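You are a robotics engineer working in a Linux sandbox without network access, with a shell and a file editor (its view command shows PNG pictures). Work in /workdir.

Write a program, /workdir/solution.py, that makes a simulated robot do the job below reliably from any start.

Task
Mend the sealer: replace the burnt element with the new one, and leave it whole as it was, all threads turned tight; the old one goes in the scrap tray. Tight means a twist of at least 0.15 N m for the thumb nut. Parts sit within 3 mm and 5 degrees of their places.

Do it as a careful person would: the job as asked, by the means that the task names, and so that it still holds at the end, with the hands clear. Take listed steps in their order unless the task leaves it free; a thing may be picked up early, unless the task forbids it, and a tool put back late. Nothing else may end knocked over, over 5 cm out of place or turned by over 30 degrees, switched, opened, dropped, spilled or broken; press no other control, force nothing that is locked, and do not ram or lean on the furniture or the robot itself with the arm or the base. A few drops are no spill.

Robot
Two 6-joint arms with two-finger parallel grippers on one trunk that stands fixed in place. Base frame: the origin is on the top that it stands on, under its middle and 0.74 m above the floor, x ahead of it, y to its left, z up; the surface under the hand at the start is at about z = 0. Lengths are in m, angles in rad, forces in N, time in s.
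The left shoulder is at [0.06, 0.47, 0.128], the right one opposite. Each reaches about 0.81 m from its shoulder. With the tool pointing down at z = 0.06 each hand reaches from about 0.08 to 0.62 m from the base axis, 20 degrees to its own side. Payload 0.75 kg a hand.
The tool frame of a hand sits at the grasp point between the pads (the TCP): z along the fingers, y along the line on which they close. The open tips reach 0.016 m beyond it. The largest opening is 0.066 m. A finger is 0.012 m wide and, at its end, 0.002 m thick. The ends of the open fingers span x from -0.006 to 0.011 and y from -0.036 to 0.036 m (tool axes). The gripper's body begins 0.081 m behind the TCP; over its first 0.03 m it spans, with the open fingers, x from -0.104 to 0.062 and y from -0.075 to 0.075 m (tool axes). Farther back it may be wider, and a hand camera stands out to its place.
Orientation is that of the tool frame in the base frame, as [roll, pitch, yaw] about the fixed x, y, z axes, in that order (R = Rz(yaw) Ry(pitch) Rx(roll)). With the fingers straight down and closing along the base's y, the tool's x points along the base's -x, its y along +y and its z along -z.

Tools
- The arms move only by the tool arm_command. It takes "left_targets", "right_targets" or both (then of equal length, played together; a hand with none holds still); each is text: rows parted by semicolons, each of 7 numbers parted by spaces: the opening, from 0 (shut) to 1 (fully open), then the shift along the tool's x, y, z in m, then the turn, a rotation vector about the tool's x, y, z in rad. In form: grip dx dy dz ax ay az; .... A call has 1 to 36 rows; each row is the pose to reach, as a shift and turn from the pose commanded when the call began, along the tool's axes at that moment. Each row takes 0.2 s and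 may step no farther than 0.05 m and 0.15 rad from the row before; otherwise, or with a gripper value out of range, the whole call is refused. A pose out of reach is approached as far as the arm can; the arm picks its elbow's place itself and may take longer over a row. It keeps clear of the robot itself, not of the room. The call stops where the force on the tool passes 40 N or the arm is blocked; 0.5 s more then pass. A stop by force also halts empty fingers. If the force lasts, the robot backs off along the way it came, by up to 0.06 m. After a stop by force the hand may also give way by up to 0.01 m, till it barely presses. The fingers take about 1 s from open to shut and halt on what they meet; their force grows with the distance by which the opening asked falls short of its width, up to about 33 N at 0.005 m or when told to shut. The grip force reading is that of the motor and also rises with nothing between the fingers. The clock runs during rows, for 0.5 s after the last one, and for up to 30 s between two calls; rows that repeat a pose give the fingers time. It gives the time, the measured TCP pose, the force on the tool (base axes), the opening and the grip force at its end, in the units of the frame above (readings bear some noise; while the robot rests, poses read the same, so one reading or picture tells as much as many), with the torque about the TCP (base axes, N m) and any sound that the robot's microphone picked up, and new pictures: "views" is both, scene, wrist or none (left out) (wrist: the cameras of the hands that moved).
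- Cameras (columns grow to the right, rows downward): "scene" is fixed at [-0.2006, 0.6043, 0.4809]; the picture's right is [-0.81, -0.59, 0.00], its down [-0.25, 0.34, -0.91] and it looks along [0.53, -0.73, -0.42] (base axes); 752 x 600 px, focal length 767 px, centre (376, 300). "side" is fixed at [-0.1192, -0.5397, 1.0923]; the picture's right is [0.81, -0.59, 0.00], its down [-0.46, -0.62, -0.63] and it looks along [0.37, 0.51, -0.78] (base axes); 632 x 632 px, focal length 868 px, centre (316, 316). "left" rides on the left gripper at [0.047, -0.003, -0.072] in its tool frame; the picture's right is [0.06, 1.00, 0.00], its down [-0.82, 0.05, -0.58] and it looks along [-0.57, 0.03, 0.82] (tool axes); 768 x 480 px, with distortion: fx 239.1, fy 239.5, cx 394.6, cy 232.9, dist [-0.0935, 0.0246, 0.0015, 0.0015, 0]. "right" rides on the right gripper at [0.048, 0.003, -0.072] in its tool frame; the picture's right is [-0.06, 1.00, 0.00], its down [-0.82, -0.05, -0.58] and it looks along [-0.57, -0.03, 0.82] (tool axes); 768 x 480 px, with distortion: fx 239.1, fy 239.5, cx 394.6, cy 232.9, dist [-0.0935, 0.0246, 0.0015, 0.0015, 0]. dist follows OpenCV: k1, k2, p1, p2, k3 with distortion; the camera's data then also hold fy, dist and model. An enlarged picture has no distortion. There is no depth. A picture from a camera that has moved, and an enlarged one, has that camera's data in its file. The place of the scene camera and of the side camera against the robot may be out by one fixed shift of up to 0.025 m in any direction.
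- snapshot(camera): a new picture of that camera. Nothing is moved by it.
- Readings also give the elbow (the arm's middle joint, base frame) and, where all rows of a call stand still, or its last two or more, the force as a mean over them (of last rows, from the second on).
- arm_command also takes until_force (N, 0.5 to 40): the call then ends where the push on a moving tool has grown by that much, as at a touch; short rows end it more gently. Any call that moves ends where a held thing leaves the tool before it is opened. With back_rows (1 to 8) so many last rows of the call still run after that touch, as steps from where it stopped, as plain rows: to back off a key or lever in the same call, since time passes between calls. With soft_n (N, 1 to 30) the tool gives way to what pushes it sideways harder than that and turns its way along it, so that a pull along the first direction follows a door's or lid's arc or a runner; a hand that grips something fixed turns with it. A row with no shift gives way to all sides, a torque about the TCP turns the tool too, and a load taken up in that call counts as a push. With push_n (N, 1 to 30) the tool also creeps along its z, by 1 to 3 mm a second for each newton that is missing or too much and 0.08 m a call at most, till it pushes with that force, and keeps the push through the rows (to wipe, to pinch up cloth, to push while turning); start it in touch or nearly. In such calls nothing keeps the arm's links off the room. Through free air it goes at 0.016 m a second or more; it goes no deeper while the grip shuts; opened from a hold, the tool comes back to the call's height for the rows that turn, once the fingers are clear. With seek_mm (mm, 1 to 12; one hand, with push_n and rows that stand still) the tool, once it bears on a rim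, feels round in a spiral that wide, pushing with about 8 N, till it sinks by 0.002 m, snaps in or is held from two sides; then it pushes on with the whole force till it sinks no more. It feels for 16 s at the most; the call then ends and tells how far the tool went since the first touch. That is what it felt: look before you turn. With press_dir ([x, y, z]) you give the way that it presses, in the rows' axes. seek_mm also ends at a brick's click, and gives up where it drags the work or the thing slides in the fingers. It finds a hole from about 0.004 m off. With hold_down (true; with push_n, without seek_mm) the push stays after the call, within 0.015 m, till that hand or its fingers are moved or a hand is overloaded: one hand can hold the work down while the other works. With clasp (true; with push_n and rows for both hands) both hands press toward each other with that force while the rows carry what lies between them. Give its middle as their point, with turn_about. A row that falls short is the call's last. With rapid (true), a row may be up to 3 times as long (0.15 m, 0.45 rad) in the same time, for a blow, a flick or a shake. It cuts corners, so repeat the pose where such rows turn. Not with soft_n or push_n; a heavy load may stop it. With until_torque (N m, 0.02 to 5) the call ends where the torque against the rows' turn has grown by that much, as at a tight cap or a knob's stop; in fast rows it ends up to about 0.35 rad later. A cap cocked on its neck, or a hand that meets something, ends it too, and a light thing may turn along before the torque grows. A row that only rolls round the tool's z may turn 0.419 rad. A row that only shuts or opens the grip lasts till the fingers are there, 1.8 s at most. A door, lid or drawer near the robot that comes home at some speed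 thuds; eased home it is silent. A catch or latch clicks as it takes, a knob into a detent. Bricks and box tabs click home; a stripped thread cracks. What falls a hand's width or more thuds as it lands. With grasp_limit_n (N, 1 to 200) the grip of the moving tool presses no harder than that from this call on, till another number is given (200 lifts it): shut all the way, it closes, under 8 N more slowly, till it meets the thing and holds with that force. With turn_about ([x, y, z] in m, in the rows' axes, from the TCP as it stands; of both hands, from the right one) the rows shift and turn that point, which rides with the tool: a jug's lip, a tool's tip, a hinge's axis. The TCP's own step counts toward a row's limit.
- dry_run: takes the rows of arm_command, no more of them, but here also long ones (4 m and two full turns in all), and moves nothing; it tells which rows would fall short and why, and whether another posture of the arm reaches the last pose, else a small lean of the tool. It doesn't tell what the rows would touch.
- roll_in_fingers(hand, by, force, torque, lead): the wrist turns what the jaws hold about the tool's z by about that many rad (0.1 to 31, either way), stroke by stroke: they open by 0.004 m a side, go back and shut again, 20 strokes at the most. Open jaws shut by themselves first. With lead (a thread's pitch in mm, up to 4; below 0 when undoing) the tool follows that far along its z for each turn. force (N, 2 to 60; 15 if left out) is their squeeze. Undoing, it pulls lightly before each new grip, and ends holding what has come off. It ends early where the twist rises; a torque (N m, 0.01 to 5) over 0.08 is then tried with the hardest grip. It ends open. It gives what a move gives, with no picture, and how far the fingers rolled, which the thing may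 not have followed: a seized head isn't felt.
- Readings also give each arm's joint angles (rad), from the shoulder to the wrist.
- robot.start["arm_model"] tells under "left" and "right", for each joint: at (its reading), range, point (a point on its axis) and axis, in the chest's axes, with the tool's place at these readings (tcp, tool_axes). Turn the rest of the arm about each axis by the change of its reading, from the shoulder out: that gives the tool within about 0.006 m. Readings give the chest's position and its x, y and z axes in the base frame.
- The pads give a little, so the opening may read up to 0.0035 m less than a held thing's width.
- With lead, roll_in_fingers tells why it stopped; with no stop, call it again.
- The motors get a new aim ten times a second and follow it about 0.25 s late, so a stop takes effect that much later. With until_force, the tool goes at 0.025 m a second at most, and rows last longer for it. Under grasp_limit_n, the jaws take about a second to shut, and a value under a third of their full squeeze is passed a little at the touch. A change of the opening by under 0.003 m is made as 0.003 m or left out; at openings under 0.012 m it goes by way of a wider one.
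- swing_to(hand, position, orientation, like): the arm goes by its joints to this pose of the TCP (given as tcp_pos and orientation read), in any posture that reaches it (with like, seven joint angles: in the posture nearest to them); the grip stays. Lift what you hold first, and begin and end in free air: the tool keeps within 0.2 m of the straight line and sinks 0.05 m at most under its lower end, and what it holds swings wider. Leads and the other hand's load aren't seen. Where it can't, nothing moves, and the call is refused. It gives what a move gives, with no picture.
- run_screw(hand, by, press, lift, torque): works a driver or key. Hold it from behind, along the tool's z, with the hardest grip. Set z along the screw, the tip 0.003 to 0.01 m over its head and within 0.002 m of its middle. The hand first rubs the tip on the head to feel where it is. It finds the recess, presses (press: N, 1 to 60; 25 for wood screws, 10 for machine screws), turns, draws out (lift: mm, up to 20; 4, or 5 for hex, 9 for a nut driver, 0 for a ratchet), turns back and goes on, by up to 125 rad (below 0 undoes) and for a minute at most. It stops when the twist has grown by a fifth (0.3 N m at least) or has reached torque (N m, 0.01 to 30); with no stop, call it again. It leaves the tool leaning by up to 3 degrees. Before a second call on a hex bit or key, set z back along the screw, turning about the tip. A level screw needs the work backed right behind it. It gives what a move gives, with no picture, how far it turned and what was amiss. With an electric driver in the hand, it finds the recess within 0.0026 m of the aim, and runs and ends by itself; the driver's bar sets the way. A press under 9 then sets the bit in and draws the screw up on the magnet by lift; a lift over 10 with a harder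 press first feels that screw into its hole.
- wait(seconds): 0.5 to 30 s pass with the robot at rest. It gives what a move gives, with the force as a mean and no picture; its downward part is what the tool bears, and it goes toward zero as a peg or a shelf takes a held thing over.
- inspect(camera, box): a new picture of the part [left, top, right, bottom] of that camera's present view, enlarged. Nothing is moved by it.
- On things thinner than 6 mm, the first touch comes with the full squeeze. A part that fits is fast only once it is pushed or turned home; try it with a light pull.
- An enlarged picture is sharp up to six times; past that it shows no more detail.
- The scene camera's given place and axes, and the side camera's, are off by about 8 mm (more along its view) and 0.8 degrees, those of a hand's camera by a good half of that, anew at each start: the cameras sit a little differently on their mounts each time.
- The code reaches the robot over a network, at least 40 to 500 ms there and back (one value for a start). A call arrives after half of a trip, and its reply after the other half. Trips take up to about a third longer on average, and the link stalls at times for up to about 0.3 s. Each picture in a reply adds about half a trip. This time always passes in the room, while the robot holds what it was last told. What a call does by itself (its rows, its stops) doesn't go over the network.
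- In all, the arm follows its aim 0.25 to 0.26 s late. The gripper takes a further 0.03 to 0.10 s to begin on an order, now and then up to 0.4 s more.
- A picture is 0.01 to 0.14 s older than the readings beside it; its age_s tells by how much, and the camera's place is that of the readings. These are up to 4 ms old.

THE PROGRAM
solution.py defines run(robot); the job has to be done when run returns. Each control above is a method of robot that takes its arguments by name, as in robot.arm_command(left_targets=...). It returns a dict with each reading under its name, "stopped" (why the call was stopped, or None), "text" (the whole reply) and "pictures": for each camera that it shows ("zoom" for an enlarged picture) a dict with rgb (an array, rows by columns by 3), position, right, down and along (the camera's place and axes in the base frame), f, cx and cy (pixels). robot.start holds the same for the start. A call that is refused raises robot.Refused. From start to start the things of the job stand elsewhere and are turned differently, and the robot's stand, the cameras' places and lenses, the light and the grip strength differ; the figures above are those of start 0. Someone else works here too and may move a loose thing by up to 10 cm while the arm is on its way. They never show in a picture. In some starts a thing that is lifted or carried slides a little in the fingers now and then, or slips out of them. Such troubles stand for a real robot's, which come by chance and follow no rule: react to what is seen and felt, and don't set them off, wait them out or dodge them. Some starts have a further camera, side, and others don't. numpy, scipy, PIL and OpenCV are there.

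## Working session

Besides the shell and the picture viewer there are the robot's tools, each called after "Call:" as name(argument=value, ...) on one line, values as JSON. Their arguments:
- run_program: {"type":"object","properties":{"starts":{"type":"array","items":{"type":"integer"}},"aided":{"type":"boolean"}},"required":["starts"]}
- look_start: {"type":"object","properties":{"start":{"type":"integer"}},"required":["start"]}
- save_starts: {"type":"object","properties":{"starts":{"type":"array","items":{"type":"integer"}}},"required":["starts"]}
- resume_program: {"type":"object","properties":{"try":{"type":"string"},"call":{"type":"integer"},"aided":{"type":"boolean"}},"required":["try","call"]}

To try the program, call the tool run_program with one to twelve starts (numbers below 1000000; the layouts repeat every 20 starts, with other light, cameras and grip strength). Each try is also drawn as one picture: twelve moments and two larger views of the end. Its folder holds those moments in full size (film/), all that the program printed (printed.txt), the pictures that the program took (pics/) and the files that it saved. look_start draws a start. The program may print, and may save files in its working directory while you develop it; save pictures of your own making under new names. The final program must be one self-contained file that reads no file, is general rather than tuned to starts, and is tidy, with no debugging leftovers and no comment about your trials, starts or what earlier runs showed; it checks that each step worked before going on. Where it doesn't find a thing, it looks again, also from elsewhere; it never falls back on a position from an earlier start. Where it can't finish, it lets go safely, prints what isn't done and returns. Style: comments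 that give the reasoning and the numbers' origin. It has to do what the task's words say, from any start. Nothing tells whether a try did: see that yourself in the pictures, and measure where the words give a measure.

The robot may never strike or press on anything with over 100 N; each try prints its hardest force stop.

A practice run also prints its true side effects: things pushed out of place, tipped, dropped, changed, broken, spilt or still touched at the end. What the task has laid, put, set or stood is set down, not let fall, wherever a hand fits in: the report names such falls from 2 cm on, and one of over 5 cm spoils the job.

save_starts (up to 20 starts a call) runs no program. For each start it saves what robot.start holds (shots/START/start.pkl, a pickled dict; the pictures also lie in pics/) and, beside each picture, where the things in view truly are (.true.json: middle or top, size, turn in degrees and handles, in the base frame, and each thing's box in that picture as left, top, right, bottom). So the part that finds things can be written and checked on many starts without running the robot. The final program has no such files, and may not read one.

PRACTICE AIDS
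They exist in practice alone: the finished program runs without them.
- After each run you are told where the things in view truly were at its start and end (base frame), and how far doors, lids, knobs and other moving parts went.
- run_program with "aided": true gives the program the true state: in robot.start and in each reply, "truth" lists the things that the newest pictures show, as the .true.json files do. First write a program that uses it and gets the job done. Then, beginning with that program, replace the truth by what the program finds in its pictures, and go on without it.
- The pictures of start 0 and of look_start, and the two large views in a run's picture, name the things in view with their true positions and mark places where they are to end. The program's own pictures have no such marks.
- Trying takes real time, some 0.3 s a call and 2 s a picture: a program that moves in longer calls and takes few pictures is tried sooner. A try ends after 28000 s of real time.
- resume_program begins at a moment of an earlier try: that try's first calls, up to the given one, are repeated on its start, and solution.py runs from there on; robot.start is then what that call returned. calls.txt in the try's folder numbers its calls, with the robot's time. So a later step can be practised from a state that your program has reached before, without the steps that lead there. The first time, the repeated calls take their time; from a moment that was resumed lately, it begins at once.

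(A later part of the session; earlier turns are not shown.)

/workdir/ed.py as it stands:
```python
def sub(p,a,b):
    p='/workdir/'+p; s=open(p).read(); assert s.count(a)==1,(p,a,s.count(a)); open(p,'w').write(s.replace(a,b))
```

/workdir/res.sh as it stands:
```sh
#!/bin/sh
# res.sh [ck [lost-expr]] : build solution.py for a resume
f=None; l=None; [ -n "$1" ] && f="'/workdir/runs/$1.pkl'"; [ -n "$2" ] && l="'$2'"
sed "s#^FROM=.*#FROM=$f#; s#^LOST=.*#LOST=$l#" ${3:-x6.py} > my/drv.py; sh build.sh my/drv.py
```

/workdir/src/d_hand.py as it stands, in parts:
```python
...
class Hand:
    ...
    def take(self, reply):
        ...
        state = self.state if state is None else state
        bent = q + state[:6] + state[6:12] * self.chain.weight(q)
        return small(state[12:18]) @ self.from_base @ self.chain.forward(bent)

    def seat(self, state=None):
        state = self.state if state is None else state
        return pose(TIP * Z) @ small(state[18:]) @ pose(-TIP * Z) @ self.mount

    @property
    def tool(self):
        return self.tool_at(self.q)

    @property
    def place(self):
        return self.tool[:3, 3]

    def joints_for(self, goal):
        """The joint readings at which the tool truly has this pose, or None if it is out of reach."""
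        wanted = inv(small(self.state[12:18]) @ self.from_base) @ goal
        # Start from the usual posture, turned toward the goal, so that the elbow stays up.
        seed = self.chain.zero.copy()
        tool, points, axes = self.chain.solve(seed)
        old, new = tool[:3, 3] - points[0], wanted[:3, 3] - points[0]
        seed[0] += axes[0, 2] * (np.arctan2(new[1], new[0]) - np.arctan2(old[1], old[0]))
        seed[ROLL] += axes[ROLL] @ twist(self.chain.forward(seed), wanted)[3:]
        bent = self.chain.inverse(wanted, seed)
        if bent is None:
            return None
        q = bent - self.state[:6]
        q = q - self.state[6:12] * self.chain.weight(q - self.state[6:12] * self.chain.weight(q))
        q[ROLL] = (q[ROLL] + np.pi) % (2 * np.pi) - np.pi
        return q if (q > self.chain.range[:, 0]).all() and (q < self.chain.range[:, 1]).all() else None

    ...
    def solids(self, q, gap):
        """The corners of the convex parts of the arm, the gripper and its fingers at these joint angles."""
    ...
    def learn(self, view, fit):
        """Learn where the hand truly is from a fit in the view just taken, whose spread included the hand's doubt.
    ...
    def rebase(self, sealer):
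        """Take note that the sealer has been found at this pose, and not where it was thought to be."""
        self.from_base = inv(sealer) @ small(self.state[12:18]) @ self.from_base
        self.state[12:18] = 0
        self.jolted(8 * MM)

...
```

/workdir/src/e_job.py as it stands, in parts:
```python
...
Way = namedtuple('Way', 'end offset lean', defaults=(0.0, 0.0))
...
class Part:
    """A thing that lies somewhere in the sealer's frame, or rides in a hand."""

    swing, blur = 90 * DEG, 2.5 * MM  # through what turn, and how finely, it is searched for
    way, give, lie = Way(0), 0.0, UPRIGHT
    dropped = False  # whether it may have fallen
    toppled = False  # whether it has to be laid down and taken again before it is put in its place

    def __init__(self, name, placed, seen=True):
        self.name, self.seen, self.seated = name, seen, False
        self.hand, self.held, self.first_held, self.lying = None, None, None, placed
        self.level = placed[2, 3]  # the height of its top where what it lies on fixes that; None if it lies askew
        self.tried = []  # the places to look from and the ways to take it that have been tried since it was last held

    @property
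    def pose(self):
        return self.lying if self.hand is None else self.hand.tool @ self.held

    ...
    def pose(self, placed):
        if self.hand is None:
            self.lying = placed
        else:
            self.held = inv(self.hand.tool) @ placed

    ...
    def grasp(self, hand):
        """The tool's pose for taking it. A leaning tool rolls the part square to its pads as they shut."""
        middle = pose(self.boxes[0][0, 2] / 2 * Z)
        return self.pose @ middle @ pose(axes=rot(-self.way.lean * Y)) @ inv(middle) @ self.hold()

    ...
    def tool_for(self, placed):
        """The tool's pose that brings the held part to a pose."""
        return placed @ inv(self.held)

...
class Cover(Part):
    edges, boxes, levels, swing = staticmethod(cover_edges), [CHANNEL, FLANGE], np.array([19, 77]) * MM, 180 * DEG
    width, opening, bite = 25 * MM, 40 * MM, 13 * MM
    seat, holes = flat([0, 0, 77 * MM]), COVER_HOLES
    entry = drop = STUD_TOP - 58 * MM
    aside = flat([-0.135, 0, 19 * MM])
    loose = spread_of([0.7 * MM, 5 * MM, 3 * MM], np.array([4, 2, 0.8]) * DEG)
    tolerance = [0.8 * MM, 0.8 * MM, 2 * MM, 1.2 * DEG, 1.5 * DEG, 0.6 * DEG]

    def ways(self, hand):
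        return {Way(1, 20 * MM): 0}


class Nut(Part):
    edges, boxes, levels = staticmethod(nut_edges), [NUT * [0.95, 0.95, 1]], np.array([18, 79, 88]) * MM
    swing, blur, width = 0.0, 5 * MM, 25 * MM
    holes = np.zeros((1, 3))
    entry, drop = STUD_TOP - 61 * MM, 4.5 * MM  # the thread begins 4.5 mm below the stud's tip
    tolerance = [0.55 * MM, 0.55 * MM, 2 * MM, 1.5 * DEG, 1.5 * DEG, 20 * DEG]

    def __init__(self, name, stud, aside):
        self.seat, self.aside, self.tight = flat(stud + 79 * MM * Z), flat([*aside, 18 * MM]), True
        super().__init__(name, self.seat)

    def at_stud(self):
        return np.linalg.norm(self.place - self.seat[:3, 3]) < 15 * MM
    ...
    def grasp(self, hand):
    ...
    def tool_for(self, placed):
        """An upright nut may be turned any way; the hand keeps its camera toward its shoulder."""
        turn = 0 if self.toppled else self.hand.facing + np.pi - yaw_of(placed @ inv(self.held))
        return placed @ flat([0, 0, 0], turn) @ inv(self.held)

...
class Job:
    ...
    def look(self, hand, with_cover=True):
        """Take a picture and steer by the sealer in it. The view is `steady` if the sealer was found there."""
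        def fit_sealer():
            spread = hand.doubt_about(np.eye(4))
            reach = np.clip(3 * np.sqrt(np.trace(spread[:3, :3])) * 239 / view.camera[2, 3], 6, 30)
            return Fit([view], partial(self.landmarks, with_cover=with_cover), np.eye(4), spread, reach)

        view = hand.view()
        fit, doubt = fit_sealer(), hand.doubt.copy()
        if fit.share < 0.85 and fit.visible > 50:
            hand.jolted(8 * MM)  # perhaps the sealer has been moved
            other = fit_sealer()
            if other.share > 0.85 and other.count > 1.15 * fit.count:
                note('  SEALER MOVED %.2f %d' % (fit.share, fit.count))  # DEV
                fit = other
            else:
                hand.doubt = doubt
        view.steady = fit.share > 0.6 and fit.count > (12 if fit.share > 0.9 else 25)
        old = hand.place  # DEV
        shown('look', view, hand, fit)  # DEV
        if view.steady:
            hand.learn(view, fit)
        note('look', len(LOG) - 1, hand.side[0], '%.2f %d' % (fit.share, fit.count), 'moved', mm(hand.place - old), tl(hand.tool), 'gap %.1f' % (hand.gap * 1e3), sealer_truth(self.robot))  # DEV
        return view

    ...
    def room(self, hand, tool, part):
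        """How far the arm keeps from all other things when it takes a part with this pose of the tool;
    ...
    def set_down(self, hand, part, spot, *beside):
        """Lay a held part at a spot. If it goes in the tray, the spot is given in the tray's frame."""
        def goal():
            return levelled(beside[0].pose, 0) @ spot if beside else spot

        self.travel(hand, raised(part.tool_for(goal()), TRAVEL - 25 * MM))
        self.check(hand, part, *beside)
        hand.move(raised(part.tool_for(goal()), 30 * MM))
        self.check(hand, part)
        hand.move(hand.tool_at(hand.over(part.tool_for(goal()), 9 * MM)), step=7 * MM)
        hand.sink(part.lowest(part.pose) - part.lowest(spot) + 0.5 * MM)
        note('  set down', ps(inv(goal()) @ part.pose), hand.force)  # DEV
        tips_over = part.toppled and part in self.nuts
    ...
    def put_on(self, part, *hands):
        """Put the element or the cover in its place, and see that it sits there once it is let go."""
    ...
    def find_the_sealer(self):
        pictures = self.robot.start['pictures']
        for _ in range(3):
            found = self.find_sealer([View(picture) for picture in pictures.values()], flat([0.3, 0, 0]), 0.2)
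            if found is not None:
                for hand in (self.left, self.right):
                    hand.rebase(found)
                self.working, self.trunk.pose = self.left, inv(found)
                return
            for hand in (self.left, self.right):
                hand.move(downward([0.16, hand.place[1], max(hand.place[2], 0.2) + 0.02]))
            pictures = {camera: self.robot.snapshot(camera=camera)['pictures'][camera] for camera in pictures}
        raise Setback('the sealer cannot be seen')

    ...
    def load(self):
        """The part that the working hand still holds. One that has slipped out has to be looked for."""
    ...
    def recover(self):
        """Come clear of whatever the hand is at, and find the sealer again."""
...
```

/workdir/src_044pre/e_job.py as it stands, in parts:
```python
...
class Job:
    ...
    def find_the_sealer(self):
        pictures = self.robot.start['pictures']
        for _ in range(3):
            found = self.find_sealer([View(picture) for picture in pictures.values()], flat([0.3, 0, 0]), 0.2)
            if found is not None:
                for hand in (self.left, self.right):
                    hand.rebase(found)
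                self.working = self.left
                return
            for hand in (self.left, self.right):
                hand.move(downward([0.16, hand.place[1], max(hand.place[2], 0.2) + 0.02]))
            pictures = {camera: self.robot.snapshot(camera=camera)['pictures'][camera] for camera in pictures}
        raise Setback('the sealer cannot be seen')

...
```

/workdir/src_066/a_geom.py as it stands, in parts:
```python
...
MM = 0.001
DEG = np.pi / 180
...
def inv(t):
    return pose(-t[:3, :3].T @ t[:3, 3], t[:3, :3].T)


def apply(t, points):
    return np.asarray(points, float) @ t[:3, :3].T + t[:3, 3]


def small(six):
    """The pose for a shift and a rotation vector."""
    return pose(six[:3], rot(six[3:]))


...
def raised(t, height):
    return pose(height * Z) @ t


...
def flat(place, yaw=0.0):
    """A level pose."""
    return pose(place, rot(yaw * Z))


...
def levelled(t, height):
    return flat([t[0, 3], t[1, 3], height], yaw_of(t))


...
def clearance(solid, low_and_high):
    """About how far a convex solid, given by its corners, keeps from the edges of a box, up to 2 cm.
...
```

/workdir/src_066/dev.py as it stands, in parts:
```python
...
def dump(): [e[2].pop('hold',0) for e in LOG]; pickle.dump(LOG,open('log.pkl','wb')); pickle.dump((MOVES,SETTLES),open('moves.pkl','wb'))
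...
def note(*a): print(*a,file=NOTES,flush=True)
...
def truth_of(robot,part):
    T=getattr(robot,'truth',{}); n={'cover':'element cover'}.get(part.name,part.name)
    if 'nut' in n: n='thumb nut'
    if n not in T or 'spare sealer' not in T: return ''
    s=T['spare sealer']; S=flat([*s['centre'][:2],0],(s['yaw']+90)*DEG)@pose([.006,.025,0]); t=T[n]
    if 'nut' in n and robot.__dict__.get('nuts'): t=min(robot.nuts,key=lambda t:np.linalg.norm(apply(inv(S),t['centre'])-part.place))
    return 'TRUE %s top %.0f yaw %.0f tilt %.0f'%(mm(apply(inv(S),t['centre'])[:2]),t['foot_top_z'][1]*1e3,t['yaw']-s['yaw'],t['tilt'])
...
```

View /workdir/runs/068_start249/film/11_729s.png

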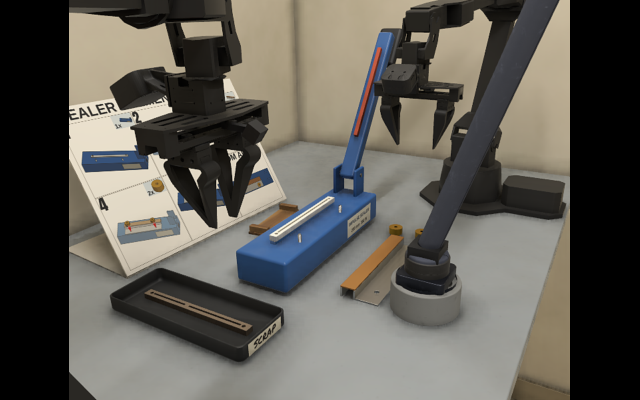

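```bash
cd /workdir && sed -n 186,400p src/d_hand.py; cat build.sh final.py; cat src/dev.py | head -90
```

```text
        rim = int(view.focal[0] / 239 * 2 + 1) * 2 + 1
        view.blocked = cv2.dilate(blocked, np.ones((rim, rim), np.uint8)) > 0
        # What the filter's state leaves out grows with the way that the arm has come since its last look.
        drift = 0.0007 + 0.004 * min(1, np.linalg.norm(self.q - self.seen_at))
        self.doubt[:6, :6] += np.diag(np.array([0.5, 0.5, 0.7, 1, 1, 1]) * drift) ** 2
        self.seen_at = self.q
        view.picture = picture  # DEV
        return view

    def find_fingers(self):
        """Find where the camera sits against the fingertips: it differs by millimetres at each start."""
        view = self.view(apply(self.tool, [0, 0, 0.005]), 280)
        view.blocked[:] = False
        fit = Fit([view], lambda eye: finger_edges(self.gap), self.tool, spread_of(6 * MM, 0.005), 22)
        note('fingers', self.side, ps(inv(self.tool) @ fit.pose), '%.2f' % fit.share)  # DEV
        if fit.share > 0.85:
            self.mount = inv(fit.pose) @ view.camera
        return fit.share > 0.85

    def camera(self, state):
        return self.tool_at(self.q, state) @ self.seat(state)

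    def slope(self, placed):
        """How a thing at this pose would seem to shift and turn for an error in each part of the state."""
        seen = inv(placed) @ self.camera(self.state)
        return np.stack([six(seen @ inv(self.camera(self.state + 1e-5 * e)) @ placed) / 1e-5 for e in np.eye(24)], 1)

    def doubt_about(self, placed):
        slope = self.slope(placed)
        return slope @ self.doubt @ slope.T

    def learn(self, view, fit):
        """Learn where the hand truly is from a fit in the view just taken, whose spread included the hand's doubt.
        Gives the fitted pose as the corrected hand sees it."""
        gain = self.doubt @ self.slope(fit.expected).T @ np.linalg.inv(fit.prior)
        self.state = self.state + gain @ six(inv(fit.expected) @ fit.pose)
        self.doubt = self.doubt - gain @ (fit.prior - fit.spread) @ gain.T
        seen, view.camera = inv(view.camera) @ fit.pose, self.camera(self.state)
        return view.camera @ seen

    def rebase(self, sealer):
        """Take note that the sealer has been found at this pose, and not where it was thought to be."""
        self.from_base = inv(sealer) @ small(self.state[12:18]) @ self.from_base
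        self.state[12:18] = 0
        self.jolted(8 * MM)

    def jolted(self, shift=1.5 * MM):
        """The sealer is light: any touch may have moved it by about so much."""
        self.doubt[12:18, 12:18] += spread_of([shift, shift, 0], [0, 0, shift / 0.15])

    # -- moving --

    def anchor(self):
        """Rows count from the commanded pose, which no reading tells: at the start and after a stop it lies
        millimetres off the arm's. A swing to the pose that is read, in free air, makes it known."""
        if not self.anchored:
            self.commanded = self.read
            self.take(self.robot.swing_to(
                hand=self.side, position=self.read[:3, 3].tolist(), like=self.angles,
                orientation=Rotation.from_matrix(self.read[:3, :3]).as_euler('xyz').tolist()))
            note('anchor', ps(inv(self.commanded) @ self.read), self.reply['text'][:200].replace('\n', '|'))  # DEV
            self.anchored = True

    def send(self, poses, opening=None):
        """Play commanded poses (as the robot reads them): a row each, or more where a step is too long."""
        self.opening = self.opening if opening is None else min(1.0, opening / FULL_GAP)
        steps = []
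        for a, b in zip([self.commanded] + poses, poses):
            step = six(inv(a) @ b)
            most = 0.4 if abs(step[[0, 1, 3, 4]]).max() < 1e-4 else 0.14  # a row that only rolls may turn farther
            count = 1 + int(max(np.linalg.norm(step[:3]) / 0.045, np.linalg.norm(step[3:]) / most))
            steps += [a @ small(step * (k + 1) / count) for k in range(count)]
        while steps:
            rows, steps = [np.round(six(inv(self.commanded) @ p), 6) for p in steps[:36]], steps[36:]
            text = '; '.join(' '.join(f'{v:.6f}' for v in (self.opening, *row)) for row in rows)
            reply = self.robot.arm_command(**{self.side + '_targets': text})
            self.take(reply)
            self.commanded = self.commanded @ small(rows[-1])
            if reply['stopped'] or 'out of reach' in reply['text']:
                note('STOP', reply['stopped'], [l for l in reply['text'].split('\n') if 'reach' in l])  # DEV
                self.commanded, self.anchored = self.read, False
                raise Setback(f'the {self.side} hand was {reply["stopped"] or "kept short of its goal"}')

    def command(self, q, way):
        """The pose to command for joint angles. Each joint's command runs ahead by its friction on the side to which
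        it is going (`way` 1 or -1); with 0 it is commanded to the middle of its friction, and stays stuck."""
        weight = self.chain.weight(q)
        self.last = q - self.SAG * weight - self.bias + way * (self.FRICTION + self.LOADED_FRICTION * abs(weight))  # DEV
        friction = self.FRICTION + self.LOADED_FRICTION * abs(weight)
        return self.chain.forward(q - self.SAG * weight - self.bias + way * friction)

    def follow(self, route, opening=None):
        """Pass through joint angles."""
        way, poses = np.zeros(6), []
        for a, b in zip([self.q] + route, route):
            way = np.clip(way + (b - a) / 0.004, -1, 1)
            poses.append(self.command(b, way))
        self.send(poses + poses[-1:], opening)
        watch(self, route)  # DEV
        short = np.linalg.norm((self.chain.forward(route[-1]) - self.read)[:3, 3])
        if short > 10 * MM: note('  SHORT', mm(short))  # DEV
        if self.anchored and short > 25 * MM:  # the cover resting on its studs makes 16 mm, friction up to 8 more
            raise Setback(f'the {self.side} hand is held up')
        MOVES.append((self.side, route[-1], way, self.last, self.q, len(route), route[-1] - route[max(0, len(route) - 3)], True))  # DEV

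    def move(self, *goals, step=25 * MM, opening=None):
        """Go in straight lines through true poses; the wrist turns as the joints do."""
        route = [self.q]
        for goal in goals:
            a, b = route[-1], self.must_reach(goal)
            first, last = self.chain.forward(a)[:3, 3], self.chain.forward(b)[:3, 3]
            turn = max(np.linalg.norm((self.chain.jacobian(q) @ (b - a))[3:]) for q in (a, b))
            count = 1 + int(max(np.linalg.norm(last - first) / step, turn / 0.12))
            for u in np.arange(1, count + 1) / count:
                near = a + (b - a) * u
                q = self.chain.inverse(pose(first + (last - first) * u, self.chain.forward(near)[:3, :3]), near)
                route.append(near if q is None else q)
            route.append(b)  # a row of rest, or the trailing arm would cut the corner
        self.follow(route[1:-1], opening)

    def sunk(self, q, depth):
        """The joint angles after the tool has sunk. At the sealer's height the shoulder alone swings it nearly
        straight down, while the other joints stay stuck and so keep its aim. Lower down it takes all of them."""
        jacobian = self.chain.jacobian(q)
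        swing = jacobian[:3, SHOULDER]
        if np.linalg.norm(swing[:2]) < 0.2 * abs(swing[2]) or q[ELBOW] < 0.8:
            return q - np.eye(6)[SHOULDER] * depth / swing[2]
        return q - np.linalg.solve(jacobian, np.eye(6)[2]) * depth

    def over(self, goal, height):
        """The joint angles from which the tool sinks by this height to a pose."""
        return self.sunk(self.must_reach(goal), -height)

    def sink(self, depth, step=2 * MM):
        count = 1 + int(abs(depth) / step)
        self.follow([self.sunk(self.q, depth * (k + 1) / count) for k in range(count)])

    def grip(self, gap):
        """Set the fingers to a gap while the joints rest in the middle of their friction."""
        self.follow([self.q], gap)

    def settle(self, wanted, tolerance, about=(0, 0, 0), tries=12):
        """Bring the joints to angles, within a tolerance for the shift and turn of the point `about`.

        A joint sticks until its command is several milliradians off and then jumps, so it cannot take a small step.
        The joints that help most back off and come in again, while the others stay stuck where they are."""
        for attempt in range(tries + 1):
            q = self.q
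            slope = np.kron(np.eye(2), self.from_base[:3, :3]) @ self.chain.jacobian(q, about) / np.c_[tolerance]
            error = slope @ (wanted - q)
            if np.linalg.norm(error) < 1 + 0.07 * attempt or attempt == tries:
                return
            options = []
            for moving in itertools.product((False, True), repeat=6):
                if any(moving):
                    moving, change = np.array(moving), np.zeros(6)
                    change[moving] = np.linalg.lstsq(slope[:, moving], error, rcond=None)[0]
                    cost = np.sum((error - slope @ change) ** 2) + np.sum((slope * self.SCATTER * moving) ** 2)
                    options.append((cost, moving, change))
            _, moving, change = min(options, key=lambda option: option[0])
            # A short step is made by going past the mark and coming back; the shoulder does so from above.
            short = abs(change) < self.RUN_UP
            way = np.where((change < 0) ^ short, -1, 1)
            way[SHOULDER] = 1 if short[SHOULDER] else way[SHOULDER]
            way, mark = way * moving, q + change
            away = self.command(np.where(short, mark - way * self.RUN_UP, q), np.where(short, -way, way))
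            there = self.command(mark, way)
            last = self.last  # DEV
            self.send([away, away, self.command(mark - way * 0.003, way), there, there])
            self.bias = np.clip(self.bias + 0.12 * np.clip(self.q - mark, -0.008, 0.008), -0.008, 0.008)
            SETTLES.append((self.side, q, change, way, short, last, self.q, self.bias.copy()))  # DEV
            detail('  settle %.1f' % np.linalg.norm(error), mm(change), 'miss', mm(self.q - q - change), '-> %.1f' % np.linalg.norm(slope @ (wanted - self.q)))  # DEV

    def roll(self, angle, bearing=0.0, advance=0.0, step=0.35):
        """Turn the wrist alone to a joint angle. With bearing 1 the shoulder is about to slide down, with -1 up;
        the command advances along the fingers during the turn."""
        first, turn = self.command(self.q, bearing * np.eye(6)[SHOULDER]), angle - self.q[ROLL]
        count = 1 + int(abs(turn) / step)
        before = self.place  # DEV
        self.send([first @ flat(advance * u * Z, turn * u) for u in np.r_[np.arange(count + 1) / count, 1]])
        if abs(turn) > 1: detail('  roll %.1f gap %.1f' % (turn, self.gap * 1e3), mm(self.place - before), self.force)  # DEV
        if self.opening > 0 and turn > 1:
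            self.idle_twists.append(self.twist)
#!/bin/sh
cat src/a_geom.py src/dev.py src/b_vision.py src/c_shapes.py src/d_hand.py src/e_job.py "$@" > solution.py
import re,ast,sys
parts=[open('src/%s.py'%n).read() for n in ('0_head','a_geom','b_vision','c_shapes','d_hand','e_job','f_run')]
text=parts[0]+'\n\n\n'.join(p.strip('\n') for p in parts[1:])+'\n'
text=''.join(l for l in text.splitlines(True) if '# DEV' not in l)
text=re.sub(r'\n{4,}','\n\n\n',text)
tree=ast.parse(text)
open(sys.argv[1] if len(sys.argv)>1 else 'solution.py','w').write(text)
import builtins
names=[n for n in ast.walk(tree) if isinstance(n,ast.Name)]
stored={n.id for n in names if not isinstance(n.ctx,ast.Load)}|{n.name for n in ast.walk(tree) if isinstance(n,(ast.FunctionDef,ast.ClassDef,ast.ExceptHandler))}|{n.arg for n in ast.walk(tree) if isinstance(n,ast.arg)}|{(a.asname or a.name) for n in ast.walk(tree) if isinstance(n,(ast.Import,ast.ImportFrom)) for a in n.names}
loaded={n.id for n in names if isinstance(n.ctx,ast.Load)}
attrs={n.attr for n in ast.walk(tree) if isinstance(n,ast.Attribute) and isinstance(n.ctx,ast.Load)}
print('undefined',loaded-stored-set(dir(builtins)))
print('unused',{n for n in stored-loaded-attrs if n and not n.startswith('_')})
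print('unused attrs',{n.attr for n in ast.walk(tree) if isinstance(n,ast.Attribute) and not isinstance(n.ctx,ast.Load)}-attrs)
for f in ast.walk(tree):
    if isinstance(f,ast.FunctionDef):
        s={n.id for n in ast.walk(f) if isinstance(n,ast.Name) and isinstance(n.ctx,ast.Store)}; l={n.id for n in ast.walk(f) if isinstance(n,ast.Name) and isinstance(n.ctx,ast.Load)}
        if s-l-{'_'}: print('unused local',f.name,s-l-{'_'})
lines=text.splitlines(); print(len(lines),'lines; over 120:',sum(len(l)>120 for l in lines),'max',max(map(len,lines)))
import pickle
np.set_printoptions(precision=4,suppress=True,linewidth=170)
LOG=[]; MOVES=[]; SETTLES=[]
def keep(name,pic,d,**kw): LOG.append((name,pic,dict({k:v for k,v in d.items() if k not in ('pictures','text')},**kw)))
def dump(): [e[2].pop('hold',0) for e in LOG]; pickle.dump(LOG,open('log.pkl','wb')); pickle.dump((MOVES,SETTLES),open('moves.pkl','wb'))
def mm(v): return '['+' '.join('%.1f'%x for x in np.ravel(v)*1e3)+']'
def dg(v): return '['+' '.join('%.1f'%x for x in np.degrees(np.ravel(v)))+']'
def ps(t): return mm(t[:3,3])+dg(rotvec(t[:3,:3]))
def tl(t): return mm(t[:3,3])+dg(t[:2,2])
def overlay(fit,view,im=None,scale=1):
    if im is None: im=cv2.resize(view.rgb[:,:,::-1].astype(np.uint8),None,fx=scale,fy=scale,interpolation=cv2.INTER_CUBIC)
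    sightings,error,limit,seen=fit.dev; k=0
    for s in sightings:
        n=len(s[1])
        if s[0] is view and id(view) in seen:
            edges,ins,st=seen[id(view)]; inl=np.zeros(len(ins),bool); inl[np.where(st)[0]]=(abs(error)<limit)[k:k+n]
            for p,o,i in zip(view.pixels(apply(fit.pose,edges.points)),ins,inl):
                if o: cv2.circle(im,tuple(((p+.5)*scale*8-4).astype(int)),8,(0,255,0) if i else (0,0,255),-1,cv2.LINE_AA,3)
        k+=n
    return im
def residuals(fit):
    sightings,error,limit,seen=fit.dev; names=np.concatenate([seen[id(s[0])][0].names[seen[id(s[0])][2]] for s in sightings])
    return ' '.join('%s %.1f'%(k,np.median(error[names==k])) for k in sorted(set(names)))
class Counted:
    def __init__(s,r,n=0): s.r,s.n,s.start,s.Refused,s.truth=r,n,r.start,r.Refused,{t['name']:t for t in r.start.get('truth',[])}
    def __getattr__(s,k):
        f=getattr(s.r,k)
        def g(**kw):
            s.n+=1; d=f(**kw)
            s.truth.update({t['name']:t for t in d.get('truth',[]) or []}); s.last=d
            if d.get('truth'): s.nuts=[t for t in d['truth'] if t['name']=='thumb nut']
            if 'sound' in d.get('text','') or 'heard' in d.get('text',''): note('SOUND',[l for l in d['text'].split('\n') if 'sound' in l or 'heard' in l])
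            return d
        return g
def plain(o):
    if isinstance(o,Counted): return ('@robot',)
    if isinstance(o,(Fit,View)): return None
    if type(o).__name__=='Way': return ('@way',tuple(o))
    if isinstance(o,dict): return {k:plain(v) for k,v in o.items()}
    if type(o) is list: return [plain(v) for v in o]
    if callable(o) and getattr(o,'__name__',None) in globals(): return ('@fn',o.__name__)
    if type(o).__module__==Counted.__module__ and hasattr(o,'__dict__') and not callable(o):
        if id(o) in SEEN: return ('@ref',id(o))
        SEEN.add(id(o)); return ('@obj',type(o).__name__,id(o),plain(o.__dict__))
    return o
def revive(o,robot,refs):
    if type(o) is tuple and o and type(o[0]) is str:
        if o[0]=='@robot': return robot
        if o[0]=='@way': return Way(*o[1])
        if o[0]=='@fn': return globals()[o[1]]
        if o[0]=='@ref': return refs[o[1]]
        if o[0]=='@obj':
            c=globals()[o[1]]; x=refs[o[2]]=c.__new__(c); x.__dict__.update(revive(o[3],robot,refs)); return x
    if isinstance(o,dict): return {k:revive(v,robot,refs) for k,v in o.items()}
    if type(o) is list: return [revive(v,robot,refs) for v in o]
    return o
SEEN=set()
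def save(name,robot,things):
    SEEN.clear(); st=dict(robot.start); 
    pickle.dump((robot.n,st,plain(things)),open('ck_%s.pkl'%name,'wb')); note('CHECKPOINT',name,'call',robot.n)
def load(path,robot):
    n,st,things=pickle.load(open(path,'rb')); r=Counted(robot,n); r.start=st
    return r,revive(things,r,{})

NOTES=open('notes.txt','w')
def note(*a): print(*a,file=NOTES,flush=True)
detail=note
def shown(name,view,hand,fit):
    key=id(view)
    if not (LOG and LOG[-1][2].get('key')==key):
        LOG.append(('',view.picture,dict(key=key,camera=view.camera,dots=[],hold=view)))
        if len(LOG)>1: LOG[-2][2].pop('hold',None)
    d=LOG[-1][2]; LOG[-1]=((LOG[-1][0]+' '+name).strip(),LOG[-1][1],d)
    if hand: d.update(tool=hand.tool,gap=hand.gap,q=hand.q)
    sightings,error,limit,seen=fit.dev
    if id(view) in seen:
        edges,ins,st=seen[id(view)]
        if len(error)==st.sum():
            inl=np.zeros(len(ins),bool); inl[np.where(st)[0]]=abs(error)<limit
            P=fit.pose
            d['dots'].append((view.pixels(apply(P,edges.points))[ins],inl[ins]))
def truth_of(robot,part):
    T=getattr(robot,'truth',{}); n={'cover':'element cover'}.get(part.name,part.name)
    if 'nut' in n: n='thumb nut'
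    if n not in T or 'spare sealer' not in T: return ''
    s=T['spare sealer']; S=flat([*s['centre'][:2],0],(s['yaw']+90)*DEG)@pose([.006,.025,0]); t=T[n]
    if 'nut' in n and robot.__dict__.get('nuts'): t=min(robot.nuts,key=lambda t:np.linalg.norm(apply(inv(S),t['centre'])-part.place))
    return 'TRUE %s top %.0f yaw %.0f tilt %.0f'%(mm(apply(inv(S),t['centre'])[:2]),t['foot_top_z'][1]*1e3,t['yaw']-s['yaw'],t['tilt'])
def sealer_truth(robot):
    s=getattr(robot,'truth',{}).get('spare sealer')
```

```bash
cd /workdir && python final.py my/cur.py >/dev/null && cat > t41.py <<'E'
import sys,pickle,importlib.util,numpy as np
spec=importlib.util.spec_from_file_location('cur',sys.argv[1] if len(sys.argv)>1 else 'my/cur.py'); S=importlib.util.module_from_spec(spec); spec.loader.exec_module(S)
globals().update({k:v for k,v in vars(S).items() if not k.startswith('__')})
class R: Refused=Exception
def job_for(s,x,y):
    r=R(); r.start=pickle.load(open(f'shots/{s}/start.pkl','rb')); j=Job(r)
    f=flat([x,y,0])
    for h in (j.left,j.right): h.rebase(f)
    j.trunk.pose=inv(f); j.working=j.right
    return j
def rooms(j,hand,tool,part):
    q=hand.joints_for(tool)
    if q is None: return None
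    sol=hand.solids(q,part.opening)
    return {o.name[:6]:round(1e3*min(o.give+clearance(apply(inv(o.pose),s),b) for s in sol for b in o.boxes)) for o in j.things if o.seen and o is not part and min(o.give+clearance(apply(inv(o.pose),s),b) for s in sol for b in o.boxes)<.0149}
if __name__=='__main__':
  for s,x,y in ((9,.247,-.065),(9,.237,-.065),(9,.247,-.015),(1,.297,-.065)):
    j=job_for(s,x,y); print('sealer',x,y)
    for n in j.nuts: n.pose=n.aside
    c=j.cover
    for cx in (-.145,-.135,-.13,-.125,-.12,-.115):
        c.pose=flat([cx,0,.019]); out=[]
        for way in (Way(1,.02),Way(1,.02,10*DEG),Way(1,.02,-10*DEG),Way(1,.05)):
            c.way=way; out.append([rooms(j,j.right,raised(c.grasp(j.right),h),c) for h in (0,.045)])
        print(cx,out)
    c.pose=c.seat
    for n in j.nuts: print(n.name,[rooms(j,j.right,raised(n.grasp(j.right),h),n) for h in (0,.045)])
E
python t41.py
```

```text
sealer 0.247 -0.065
-0.145 [[{'trunk': -12}, {'trunk': 2}], [{'trunk': -23}, {'trunk': -18}], [{'sealer': 14, 'trunk': 3}, {}], [{'trunk': -12}, {'trunk': 2}]]
-0.135 [[{'trunk': -3}, {'trunk': 12}], [{'trunk': -22}, {'trunk': -11}], [{'sealer': 6, 'trunk': 12}, {}], [{'trunk': -3}, {'trunk': 12}]]
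-0.13 [[{'trunk': 2}, {}], [{'trunk': -17}, {'trunk': -6}], [{'sealer': 2}, {}], [{'trunk': 2}, {}]]
-0.125 [[{'sealer': 11, 'trunk': 7}, {}], [{'trunk': -12}, {'trunk': 0}], [{'sealer': -2}, {}], [{'sealer': 11, 'trunk': 7}, {}]]
-0.12 [[{'sealer': 7, 'trunk': 12}, {}], [{'trunk': -7}, {'trunk': 3}], [{'sealer': -6}, {}], [{'sealer': 7, 'trunk': 12}, {}]]
-0.115 [[{'sealer': 3}, {}], [{'trunk': -2}, {'trunk': 8}], [{'sealer': -10}, {}], [{'sealer': 3}, {}]]
thumb nut at the hinge [{'sealer': 7, 'thumb ': 5}, {}]
thumb nut at the front [{'thumb ': 9}, {}]
sealer 0.237 -0.065
-0.145 [[{'trunk': -12}, {'trunk': -8}], [{'trunk': -23}, {'trunk': -25}], [{'sealer': 14, 'trunk': -1}, {'trunk': 8}], [{'trunk': -12}, {'trunk': -8}]]
-0.135 [[{'trunk': -12}, {'trunk': 2}], [{'trunk': -23}, {'trunk': -18}], [{'sealer': 6, 'trunk': 3}, {}], [{'trunk': -12}, {'trunk': 2}]]
-0.13 [[{'trunk': -8}, {'trunk': 7}], [{'trunk': -23}, {'trunk': -14}], [{'sealer': 2, 'trunk': 8}, {}], [{'trunk': -8}, {'trunk': 7}]]
-0.125 [[{'sealer': 11, 'trunk': -3}, {'trunk': 12}], [{'trunk': -22}, {'trunk': -11}], [{'sealer': -2, 'trunk': 12}, {}], [{'sealer': 11, 'trunk': -3}, {'trunk': 12}]]
-0.12 [[{'sealer': 7, 'trunk': 2}, {}], [{'trunk': -17}, {'trunk': -6}], [{'sealer': -6}, {}], [{'sealer': 7, 'trunk': 2}, {}]]
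-0.115 [[{'sealer': 3, 'trunk': 7}, {}], [{'trunk': -12}, {'trunk': 0}], [{'sealer': -10}, {}], [{'sealer': 3, 'trunk': 7}, {}]]
thumb nut at the hinge [{'sealer': 7, 'thumb ': 5}, {}]
thumb nut at the front [{'thumb ': 9}, {}]
sealer 0.247 -0.015
-0.145 [[{'trunk': -12}, {'trunk': 0}], [{'trunk': -23}, {'trunk': -18}], [{'sealer': 14, 'trunk': 3}, {'trunk': 15}], [{'trunk': -12}, {'trunk': 2}]]
-0.135 [[{'trunk': -3}, {'trunk': 9}], [{'trunk': -22}, {'trunk': -10}], [{'sealer': 6, 'trunk': 12}, {}], [{'trunk': -3}, {'trunk': 11}]]
-0.13 [[{'trunk': 2}, {'trunk': 13}], [{'trunk': -17}, {'trunk': -5}], [{'sealer': 2}, {}], [{'trunk': 2}, {}]]
-0.125 [[{'sealer': 11, 'trunk': 7}, {}], [{'trunk': -12}, {'trunk': 0}], [{'sealer': -2}, {}], [{'sealer': 11, 'trunk': 7}, {}]]
-0.12 [[{'sealer': 7, 'trunk': 12}, {}], [{'trunk': -7}, {'trunk': 3}], [{'sealer': -6}, {}], [{'sealer': 7, 'trunk': 12}, {}]]
-0.115 [[{'sealer': 3}, {}], [{'trunk': -2}, {'trunk': 8}], [{'sealer': -10}, {}], [{'sealer': 3}, {}]]
thumb nut at the hinge [{'sealer': 7, 'thumb ': 5}, {}]
thumb nut at the front [{'trunk': -4, 'thumb ': 9}, {'trunk': 11}]
sealer 0.297 -0.065
-0.145 [[{}, {}], [{}, {}], [{'sealer': 14}, {}], [{}, {}]]
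-0.135 [[{}, {}], [{}, {}], [{'sealer': 6}, {}], [{}, {}]]
-0.13 [[{}, {}], [{}, {}], [{'sealer': 2}, {}], [{}, {}]]
-0.125 [[{'sealer': 11}, {}], [{}, {}], [{'sealer': -2}, {}], [{'sealer': 11}, {}]]
-0.12 [[{'sealer': 7}, {}], [{}, {}], [{'sealer': -6}, {}], [{'sealer': 7}, {}]]
-0.115 [[{'sealer': 3}, {}], [{}, {}], [{'sealer': -10}, {}], [{'sealer': 3}, {}]]
thumb nut at the hinge [{'sealer': 7, 'thumb ': 5}, {}]
thumb nut at the front [{'thumb ': 9}, {}]
```

```bash
cd /workdir && cat ed.py && cat > my/e1.py <<'E'
from ed import sub
J='src/e_job.py'; H='src/d_hand.py'
sub(J,"""    way, give, lie = Way(0), 0.0, UPRIGHT
""","""    way, give, lie = Way(0), 0.0, UPRIGHT
    leeway = np.zeros((1, 3))  # by what it may be laid off a spot on the table
""")
sub(J,"""    aside = flat([-0.135, 0, 19 * MM])
""","""    aside, leeway = flat([-0.135, 0, 19 * MM]), np.outer([0, 5, 10, 15], X) * MM
""")
sub(J,"""        return {Way(1, 20 * MM): 0}
""","""        \"\"\"Where it lies by the trunk, a lean that raises the flange gives the gripper's housing 15 mm more room.\"\"\"
        return {Way(1, 20 * MM, -lean * DEG): lean for lean in (0, 12)[:1 if self.seated else 2]}
""")
sub(J,"""    holes = np.zeros((1, 3))
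    entry, drop""","""    holes, leeway = np.zeros((1, 3)), np.array([0 * X, 8 * X, 16 * X, -15 * Y, -30 * Y]) * MM
    entry, drop""")
sub(J,"""            return levelled(beside[0].pose, 0) @ spot if beside else spot

""","""            return levelled(beside[0].pose, 0) @ spot if beside else spot

        def merit(shift):
            \"\"\"If the sealer stands near the robot, the strip between the two is hardly wider than the gripper.\"\"\"
            return min(self.room(hand, part.tool_for(pose(shift) @ spot), part), 7 * MM) - 0.05 * np.linalg.norm(shift)

        spot = pose(max(part.leeway, key=merit)) @ spot
        note('spot', ps(spot), mm([merit(s) for s in [0 * X]]), 'trunk', ps(self.trunk.pose))  # DEV
""")
sub(J,"""            hand.learn(view, fit)
        note('look'""","""            hand.learn(view, fit)
            self.trunk.pose = hand.base
        note('look'""")
sub(J,"""                self.working, self.trunk.pose = self.left, inv(found)
""","""                self.working = self.left
""")
sub(H,"""    @property
    def tool(self):
""","""    @property
    def base(self):
        return small(self.state[12:18]) @ self.from_base

    @property
    def tool(self):
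""")
sub(H,"wanted = inv(small(self.state[12:18]) @ self.from_base) @ goal","wanted = inv(self.base) @ goal")
sub(H,"self.from_base = inv(sealer) @ small(self.state[12:18]) @ self.from_base","self.from_base = inv(sealer) @ self.base")
E
PYTHONPATH=. python my/e1.py && python final.py my/cur.py && ./res.sh && cat n.sh f.sh
```

```text
def sub(p,a,b):
    p='/workdir/'+p; s=open(p).read(); assert s.count(a)==1,(p,a,s.count(a)); open(p,'w').write(s.replace(a,b))
undefined set()
unused {'run'}
unused attrs set()
1975 lines; over 120: 0 max 120
#!/bin/sh
# n.sh run [width] : the notes, short
grep -v "settle\|CLOSE\|^anchor" runs/$1*/notes.txt -h | sed 's/thumb nut at the /nut_/; s/  measure /  m /; s/ element/_el/; s/-0\.0\b/0/g; s/\b0\.0\b/0/g; s/\.0\b//g' | cut -c1-${2:-165}
#!/bin/sh
# f.sh run [width]: the notes without the weak finds and plain looks
./n.sh $1 ${2:-150} | grep -v "^    flat" | awk '/  find /{ if ($0 ~ /\] (0\.[89][0-9]|1\.00|1) /) print; next} /^look/{ if ($0 ~ /SEALER/) print; next} {print}'
```

```bash
cd /workdir && cat > my/e2.py <<'E'
from ed import sub
J='src/e_job.py'
sub(J,"""            return min(self.room(hand, part.tool_for(pose(shift) @ spot), part), 7 * MM) - 0.05 * np.linalg.norm(shift)
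""","""            room = self.room(hand, part.tool_for(pose(shift) @ goal()), part)
            return min(room, 7 * MM) - 0.05 * np.linalg.norm(shift)
""")
E
PYTHONPATH=. python my/e2.py && python final.py my/cur.py && ./res.sh
```

```text
undefined set()
unused {'run'}
unused attrs set()
1976 lines; over 120: 0 max 120
```

Call:
run_program(starts=[249,17], aided=true)

```text
start 249: the program ran to its end; ended at 866 s after 487 calls; force stops 0; side effects: none; picture: runs/069_start249/film.png
truly, at the start (base frame, m): new element middle [0.372, -0.149, 0.021], turned -84.0 degrees; element cover middle [0.228, -0.065, 0.067], turned -90.0 degrees; thumb nut middle [0.213, 0.005, 0.07], turned -90.0 degrees; thumb nut middle [0.213, -0.135, 0.07], turned -90.0 degrees; burnt element middle [0.247, -0.065, 0.069], turned -90.0 degrees; scrap top [0.277, 0.175, 0.004], turned -90.0 degrees; spare sealer arm middle [0.247, -0.35, 0.25], turned to 125.0 degrees (shut 0.0, open 125.0); spare sealer middle [0.241, -0.09, 0.056], turned -90.0 degrees; leaflet middle [0.531, -0.06, 0.133], turned -94.0 degrees; scrap tray middle [0.277, 0.175, 0.013], turned -90.0 degrees; element rest middle [0.372, -0.149, 0.008], turned -84.0 degrees; refill bottle middle [0.362, 0.465, 0.07], turned -121.0 degrees; bottle cap middle [0.187, 0.405, 0.011], turned 90.0 degrees
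truly, at the end (base frame, m): new element middle [0.247, -0.065, 0.069], turned -90.0 degrees; element cover middle [0.229, -0.064, 0.067], turned -90.0 degrees; thumb nut middle [0.213, 0.005, 0.07], turned -29.0 degrees; thumb nut middle [0.213, -0.135, 0.07], turned -146.0 degrees; burnt element middle [0.277, 0.166, 0.009], turned 0.0 degrees; scrap top [0.277, 0.167, 0.004], turned -90.0 degrees; spare sealer arm middle [0.247, -0.35, 0.25], turned to 125.0 degrees (shut 0.0, open 125.0); spare sealer middle [0.241, -0.09, 0.056], turned -90.0 degrees; bottle cap middle [0.187, 0.405, 0.011], turned 90.0 degrees; scrap tray middle [0.277, 0.167, 0.013], turned -90.0 degrees; refill bottle middle [0.277, 0.465, 0.07], turned -168.0 degrees; bottle cap middle [0.187, 0.465, 0.011], turned 90.0 degrees; element rest middle [0.372, -0.149, 0.008], turned -84.0 degrees; refill bottle middle [0.362, 0.465, 0.07], turned -121.0 degrees; bottle cap middle [0.187, 0.525, 0.011], turned 90.0 degrees; refill bottle middle [0.277, 0.55, 0.07], turned 98.0 degrees
truly, parts that move: spare sealer arm turns from 0 (shut) to 125 (open) degrees: 125 at the start, 125 to 125 on the way, 125 at the end
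DONE

start 17: the program ran to its end; ended at 893 s after 580 calls; force stops 0; side effects: none; picture: runs/069_start17/film.png
truly, at the start (base frame, m): new element middle [0.336, -0.01, 0.021], turned -86.0 degrees; element cover middle [0.228, -0.065, 0.067], turned -90.0 degrees; thumb nut middle [0.213, 0.005, 0.07], turned -90.0 degrees; thumb nut middle [0.213, -0.135, 0.07], turned -90.0 degrees; burnt element middle [0.247, -0.065, 0.069], turned -90.0 degrees; scrap top [0.277, 0.175, 0.004], turned -90.0 degrees; spare sealer arm middle [0.247, -0.35, 0.25], turned to 125.0 degrees (shut 0.0, open 125.0); leaflet middle [0.528, -0.137, 0.133], turned -85.0 degrees; scrap tray middle [0.277, 0.175, 0.013], turned -90.0 degrees; spare sealer middle [0.241, -0.09, 0.056], turned -90.0 degrees; element rest middle [0.336, -0.01, 0.008], turned -86.0 degrees; refill bottle middle [0.362, 0.465, 0.07], turned -121.0 degrees; refill bottle middle [0.277, 0.465, 0.07], turned -168.0 degrees; bottle cap middle [0.187, 0.405, 0.011], turned 90.0 degrees; bottle cap middle [0.187, 0.465, 0.011], turned 90.0 degrees
truly, at the end (base frame, m): new element middle [0.247, -0.066, 0.069], turned -90.0 degrees; element cover middle [0.228, -0.065, 0.067], turned -90.0 degrees; thumb nut middle [0.212, 0.005, 0.07], turned -27.0 degrees; thumb nut middle [0.213, -0.135, 0.07], turned -148.0 degrees; burnt element middle [0.275, 0.167, 0.009], turned 0.0 degrees; scrap top [0.278, 0.167, 0.004], turned -90.0 degrees; spare sealer arm middle [0.248, -0.35, 0.25], turned to 125.0 degrees (shut 0.0, open 125.0); spare sealer middle [0.24, -0.09, 0.056], turned -90.0 degrees; bottle cap middle [0.187, 0.405, 0.011], turned 90.0 degrees; scrap tray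 middle [0.278, 0.167, 0.013], turned -90.0 degrees; refill bottle middle [0.277, 0.465, 0.07], turned -168.0 degrees; bottle cap middle [0.187, 0.465, 0.011], turned 90.0 degrees; bottle cap middle [0.187, 0.525, 0.011], turned 90.0 degrees; refill bottle middle [0.362, 0.465, 0.07], turned -121.0 degrees; refill bottle middle [0.277, 0.55, 0.07], turned 98.0 degrees; element rest middle [0.337, -0.01, 0.008], turned -86.0 degrees
truly, parts that move: spare sealer arm turns from 0 (shut) to 125 (open) degrees: 125 at the start, 125 to 125 on the way, 125 at the end
DONE
```

```bash
cd /workdir; for r in 069_start249 069_start17; do echo $r; ./n.sh $r 150 | grep "^spot\|^grasp\|=====\|CHECKPOINT\|SETBACK\|STOP\|SHORT\|set down\|MISS"; done; cat x10.py
```

```text
069_start249
===== find the sealer pic 0
CHECKPOINT 1 call 0
===== get the hands ready pic 0
CHECKPOINT 2 call 11
===== find the new_el pic 2
CHECKPOINT 3 call 13
===== take off the nut_hinge pic 3
spot [-118 -140 18][0 0 0] [3.4] trunk [-250.5 67.2 0.8][-0.1 0 -0.3]
  set down [0.2 0 1.1][-0.1 0.1 78.2] [-0.1  0.9 20.8]
CHECKPOINT 4 call 93
===== take off the nut_front pic 18
spot [-168 -140 18][0 0 0] [7] trunk [-250.1 66.4 0.4][-0.1 -0.1 0.3]
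  set down [-0.1 -1.7 0.6][-0.1 0.3 78.1] [ 0.2  0.7 17.3]
CHECKPOINT 5 call 172
===== take off the cover pic 33
grasp right 1 [20] [0] 0 [12.9 12.9]
spot [-125 0 19][0 0 0] [7] trunk [-249.5 69 -0.2][-0.2 -0.2 -0.4]
  set down [0.5 -1.3 -0.3][-0.2 0 -0.1] [ 0.7  2.4 13. ]
CHECKPOINT 6 call 192
===== put the burnt_el in the scrap tray pic 40
grasp left -1 [40] [0] 0 [15 15]
spot [0 0 13][0 0 0] [7] trunk [-243.1 69.6 0.3][-0.1 0.1 -1]
  set down [-0.5 0.3 1.1][0.2 -0.3 0] [ 1.3 -1.5 10.2]
CHECKPOINT 7 call 218
===== put in the new_el pic 49
grasp right -1 [40] [5] 2 [12 15]
CHECKPOINT 8 call 246
===== put the cover back pic 59
grasp right 1 [20] [0] 0 [10.4 10.4]
CHECKPOINT 9 call 268
===== screw the nut_front back on pic 68
grasp right -2 [0] [0] 1 [14 15]
CHECKPOINT 10 call 374
===== screw the nut_hinge back on pic 86
grasp right 2 [0] [0] 1 [14 15]
CHECKPOINT 11 call 486
===== take the hands clear pic 103
CHECKPOINT 12 call 487
069_start17
===== find the sealer pic 0
CHECKPOINT 1 call 0
===== get the hands ready pic 0
CHECKPOINT 2 call 11
===== find the new_el pic 2
CHECKPOINT 3 call 13
===== take off the nut_hinge pic 3
spot [-118 -140 18][0 0 0] [3.9] trunk [-247.8 67.7 0.6][-0.3 -0.2 -0.2]
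  set down [0.1 -2.8 0.9][-0.3 0.1 81.4] [-0.1 -0.7 14.8]
CHECKPOINT 4 call 91
===== take off the nut_front pic 18
spot [-168 -140 18][0 0 0] [7] trunk [-246.1 67 0.1][-0.3 -0.3 0.2]
  set down [1.3 -4.4 1.2][0.1 -0.1 80.4] [-0.5 -0.8 14.1]
CHECKPOINT 5 call 177
===== take off the cover pic 33
grasp right 1 [20] [0] 0 [12.9 12.9]
spot [-120 0 19][0 0 0] [6.8] trunk [-244.2 68.5 -0.1][-0.4 -0.4 -0.3]
  set down [1.1 -1.5 0.3][-0.2 -0.1 0.4] [ 0.4  2.8 12. ]
CHECKPOINT 6 call 199
===== put the burnt_el in the scrap tray pic 40
grasp left -1 [40] [0] 0 [15 15]
spot [0 0 13][0 0 0] [7] trunk [-241.6 68.4 0.3][0 0.1 -0.5]
  set down [1.3 0.7 0][0.3 -0.2 0] [ 0.8 -1.4 16.4]
CHECKPOINT 7 call 226
===== put in the new_el pic 49
grasp left -1 [40] [-20] 4 [11 15]
CHECKPOINT 8 call 293
===== put the cover back pic 62
grasp right 1 [20] [0] 0 [4.3 5.3]
CHECKPOINT 9 call 324
===== screw the nut_front back on pic 73
grasp right -2 [0] [0] 1 [14 15]
CHECKPOINT 10 call 458
===== screw the nut_hinge back on pic 91
grasp right 2 [0] [0] 1 [14 15]
CHECKPOINT 11 call 579
===== take the hands clear pic 108
CHECKPOINT 12 call 580

FROM=None
LOST=None
LAST=99
new_element_edges=burnt_element_edges=None
def shim(job,robot):
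    if not hasattr(job,'rest'):
        new=Job(robot)
        for o,n in zip(job.loose,new.loose):
            n.__dict__.update({k:v for k,v in o.__dict__.items() if k in ('hand','held','first_held','lying','level','seen','seated','tight')})
        new.left,new.right,new.working=job.left,job.right,job.working
        job.__dict__=new.__dict__; job.trunk.pose=job.right.from_base
    if LOST:
        h=job.working; h.take(robot.wait(seconds=.5)); h.commanded,h.anchored,h.opening=h.read,False,0
        p=eval(LOST); p.seen=p.seated=False; p.level=None; job.recover()

WHAT='burnt'
DROPS=[(8,50,128,20,0),(14,110,128,40,0),(20,160,128,62,0),(26,200,128,78,0)]
def run(robot):
    robot,(job,k)=load(FROM,robot); shim(job,robot); k+=(k>=2 and ('/040_' in FROM or '/042_' in FROM))
    part=getattr(job,WHAT); hands={'fresh':(job.right,job.left),'burnt':(job.left,),'cover':(job.right,)}[WHAT]
    def attempts(what,step):
        for attempt in range(4):
            try:
                if attempt: job.recover()
                step(); return True
            except (Setback,robot.Refused) as e:
                print('SETBACK',what,':',str(e)[:90],'call',robot.n); note('SETBACK',e,'call',robot.n)
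    try:
        for n,d in enumerate(DROPS+[None]):
            note('===== take',n,'pic',len(LOG))
            if not attempts('take',lambda:job.take(part,*hands)): print('FAILED'); return
            print('held',part.lie,truth_of(robot,part),'call',robot.n)
            if d is None: break
            x,y,z,yaw,roll=d; h=part.hand
            goal=flat(np.array([x,y,z])*MM,yaw*DEG)@pose(axes=rot(roll*DEG*Y))
            try:
                job.travel(h,raised(part.tool_for(goal),max(0,.11-z*MM))); job.check(h,part); h.move(part.tool_for(goal),step=8*MM)
                h.grip(part.width+8*MM)
            except Setback as e: note('drop:',e)
            part.left_at(None); part.seen=False; part.dropped=True
            h.take(robot.wait(seconds=1)); h.move(h.within_reach(h.tool@pose(-25*MM*Z))); job.recover()
            keep('scene',robot.snapshot(camera='scene')['pictures']['scene'],{})
            print('drop',d,truth_of(robot,part))
        if FINISH: print('finished',attempts('finish',job.steps()[k][1]))
    finally: dump()
FINISH=True
```

```bash
cd /workdir && cat > x14.py <<'E'

FROM=None
LOST=None
def run(robot):
    robot,(job,k)=load(FROM,robot)
    c=job.cover
    try:
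        hand=job.take(c,job.right); Cover.leeway=np.zeros((1,3))
        job.set_down(hand,c,flat([-0.137,0,0.019])); print('laid',truth_of(robot,c))
        for attempt in range(4):
            try:
                if attempt: job.recover()
                job.put_on(c,job.right); print('on'); break
            except (Setback,robot.Refused) as e:
                print('SETBACK',str(e)[:90],'call',robot.n); note('SETBACK',e)
    finally: dump()
E
./res.sh 069_start249/ck_8 "" x14.py
```

```text
(no output)
```

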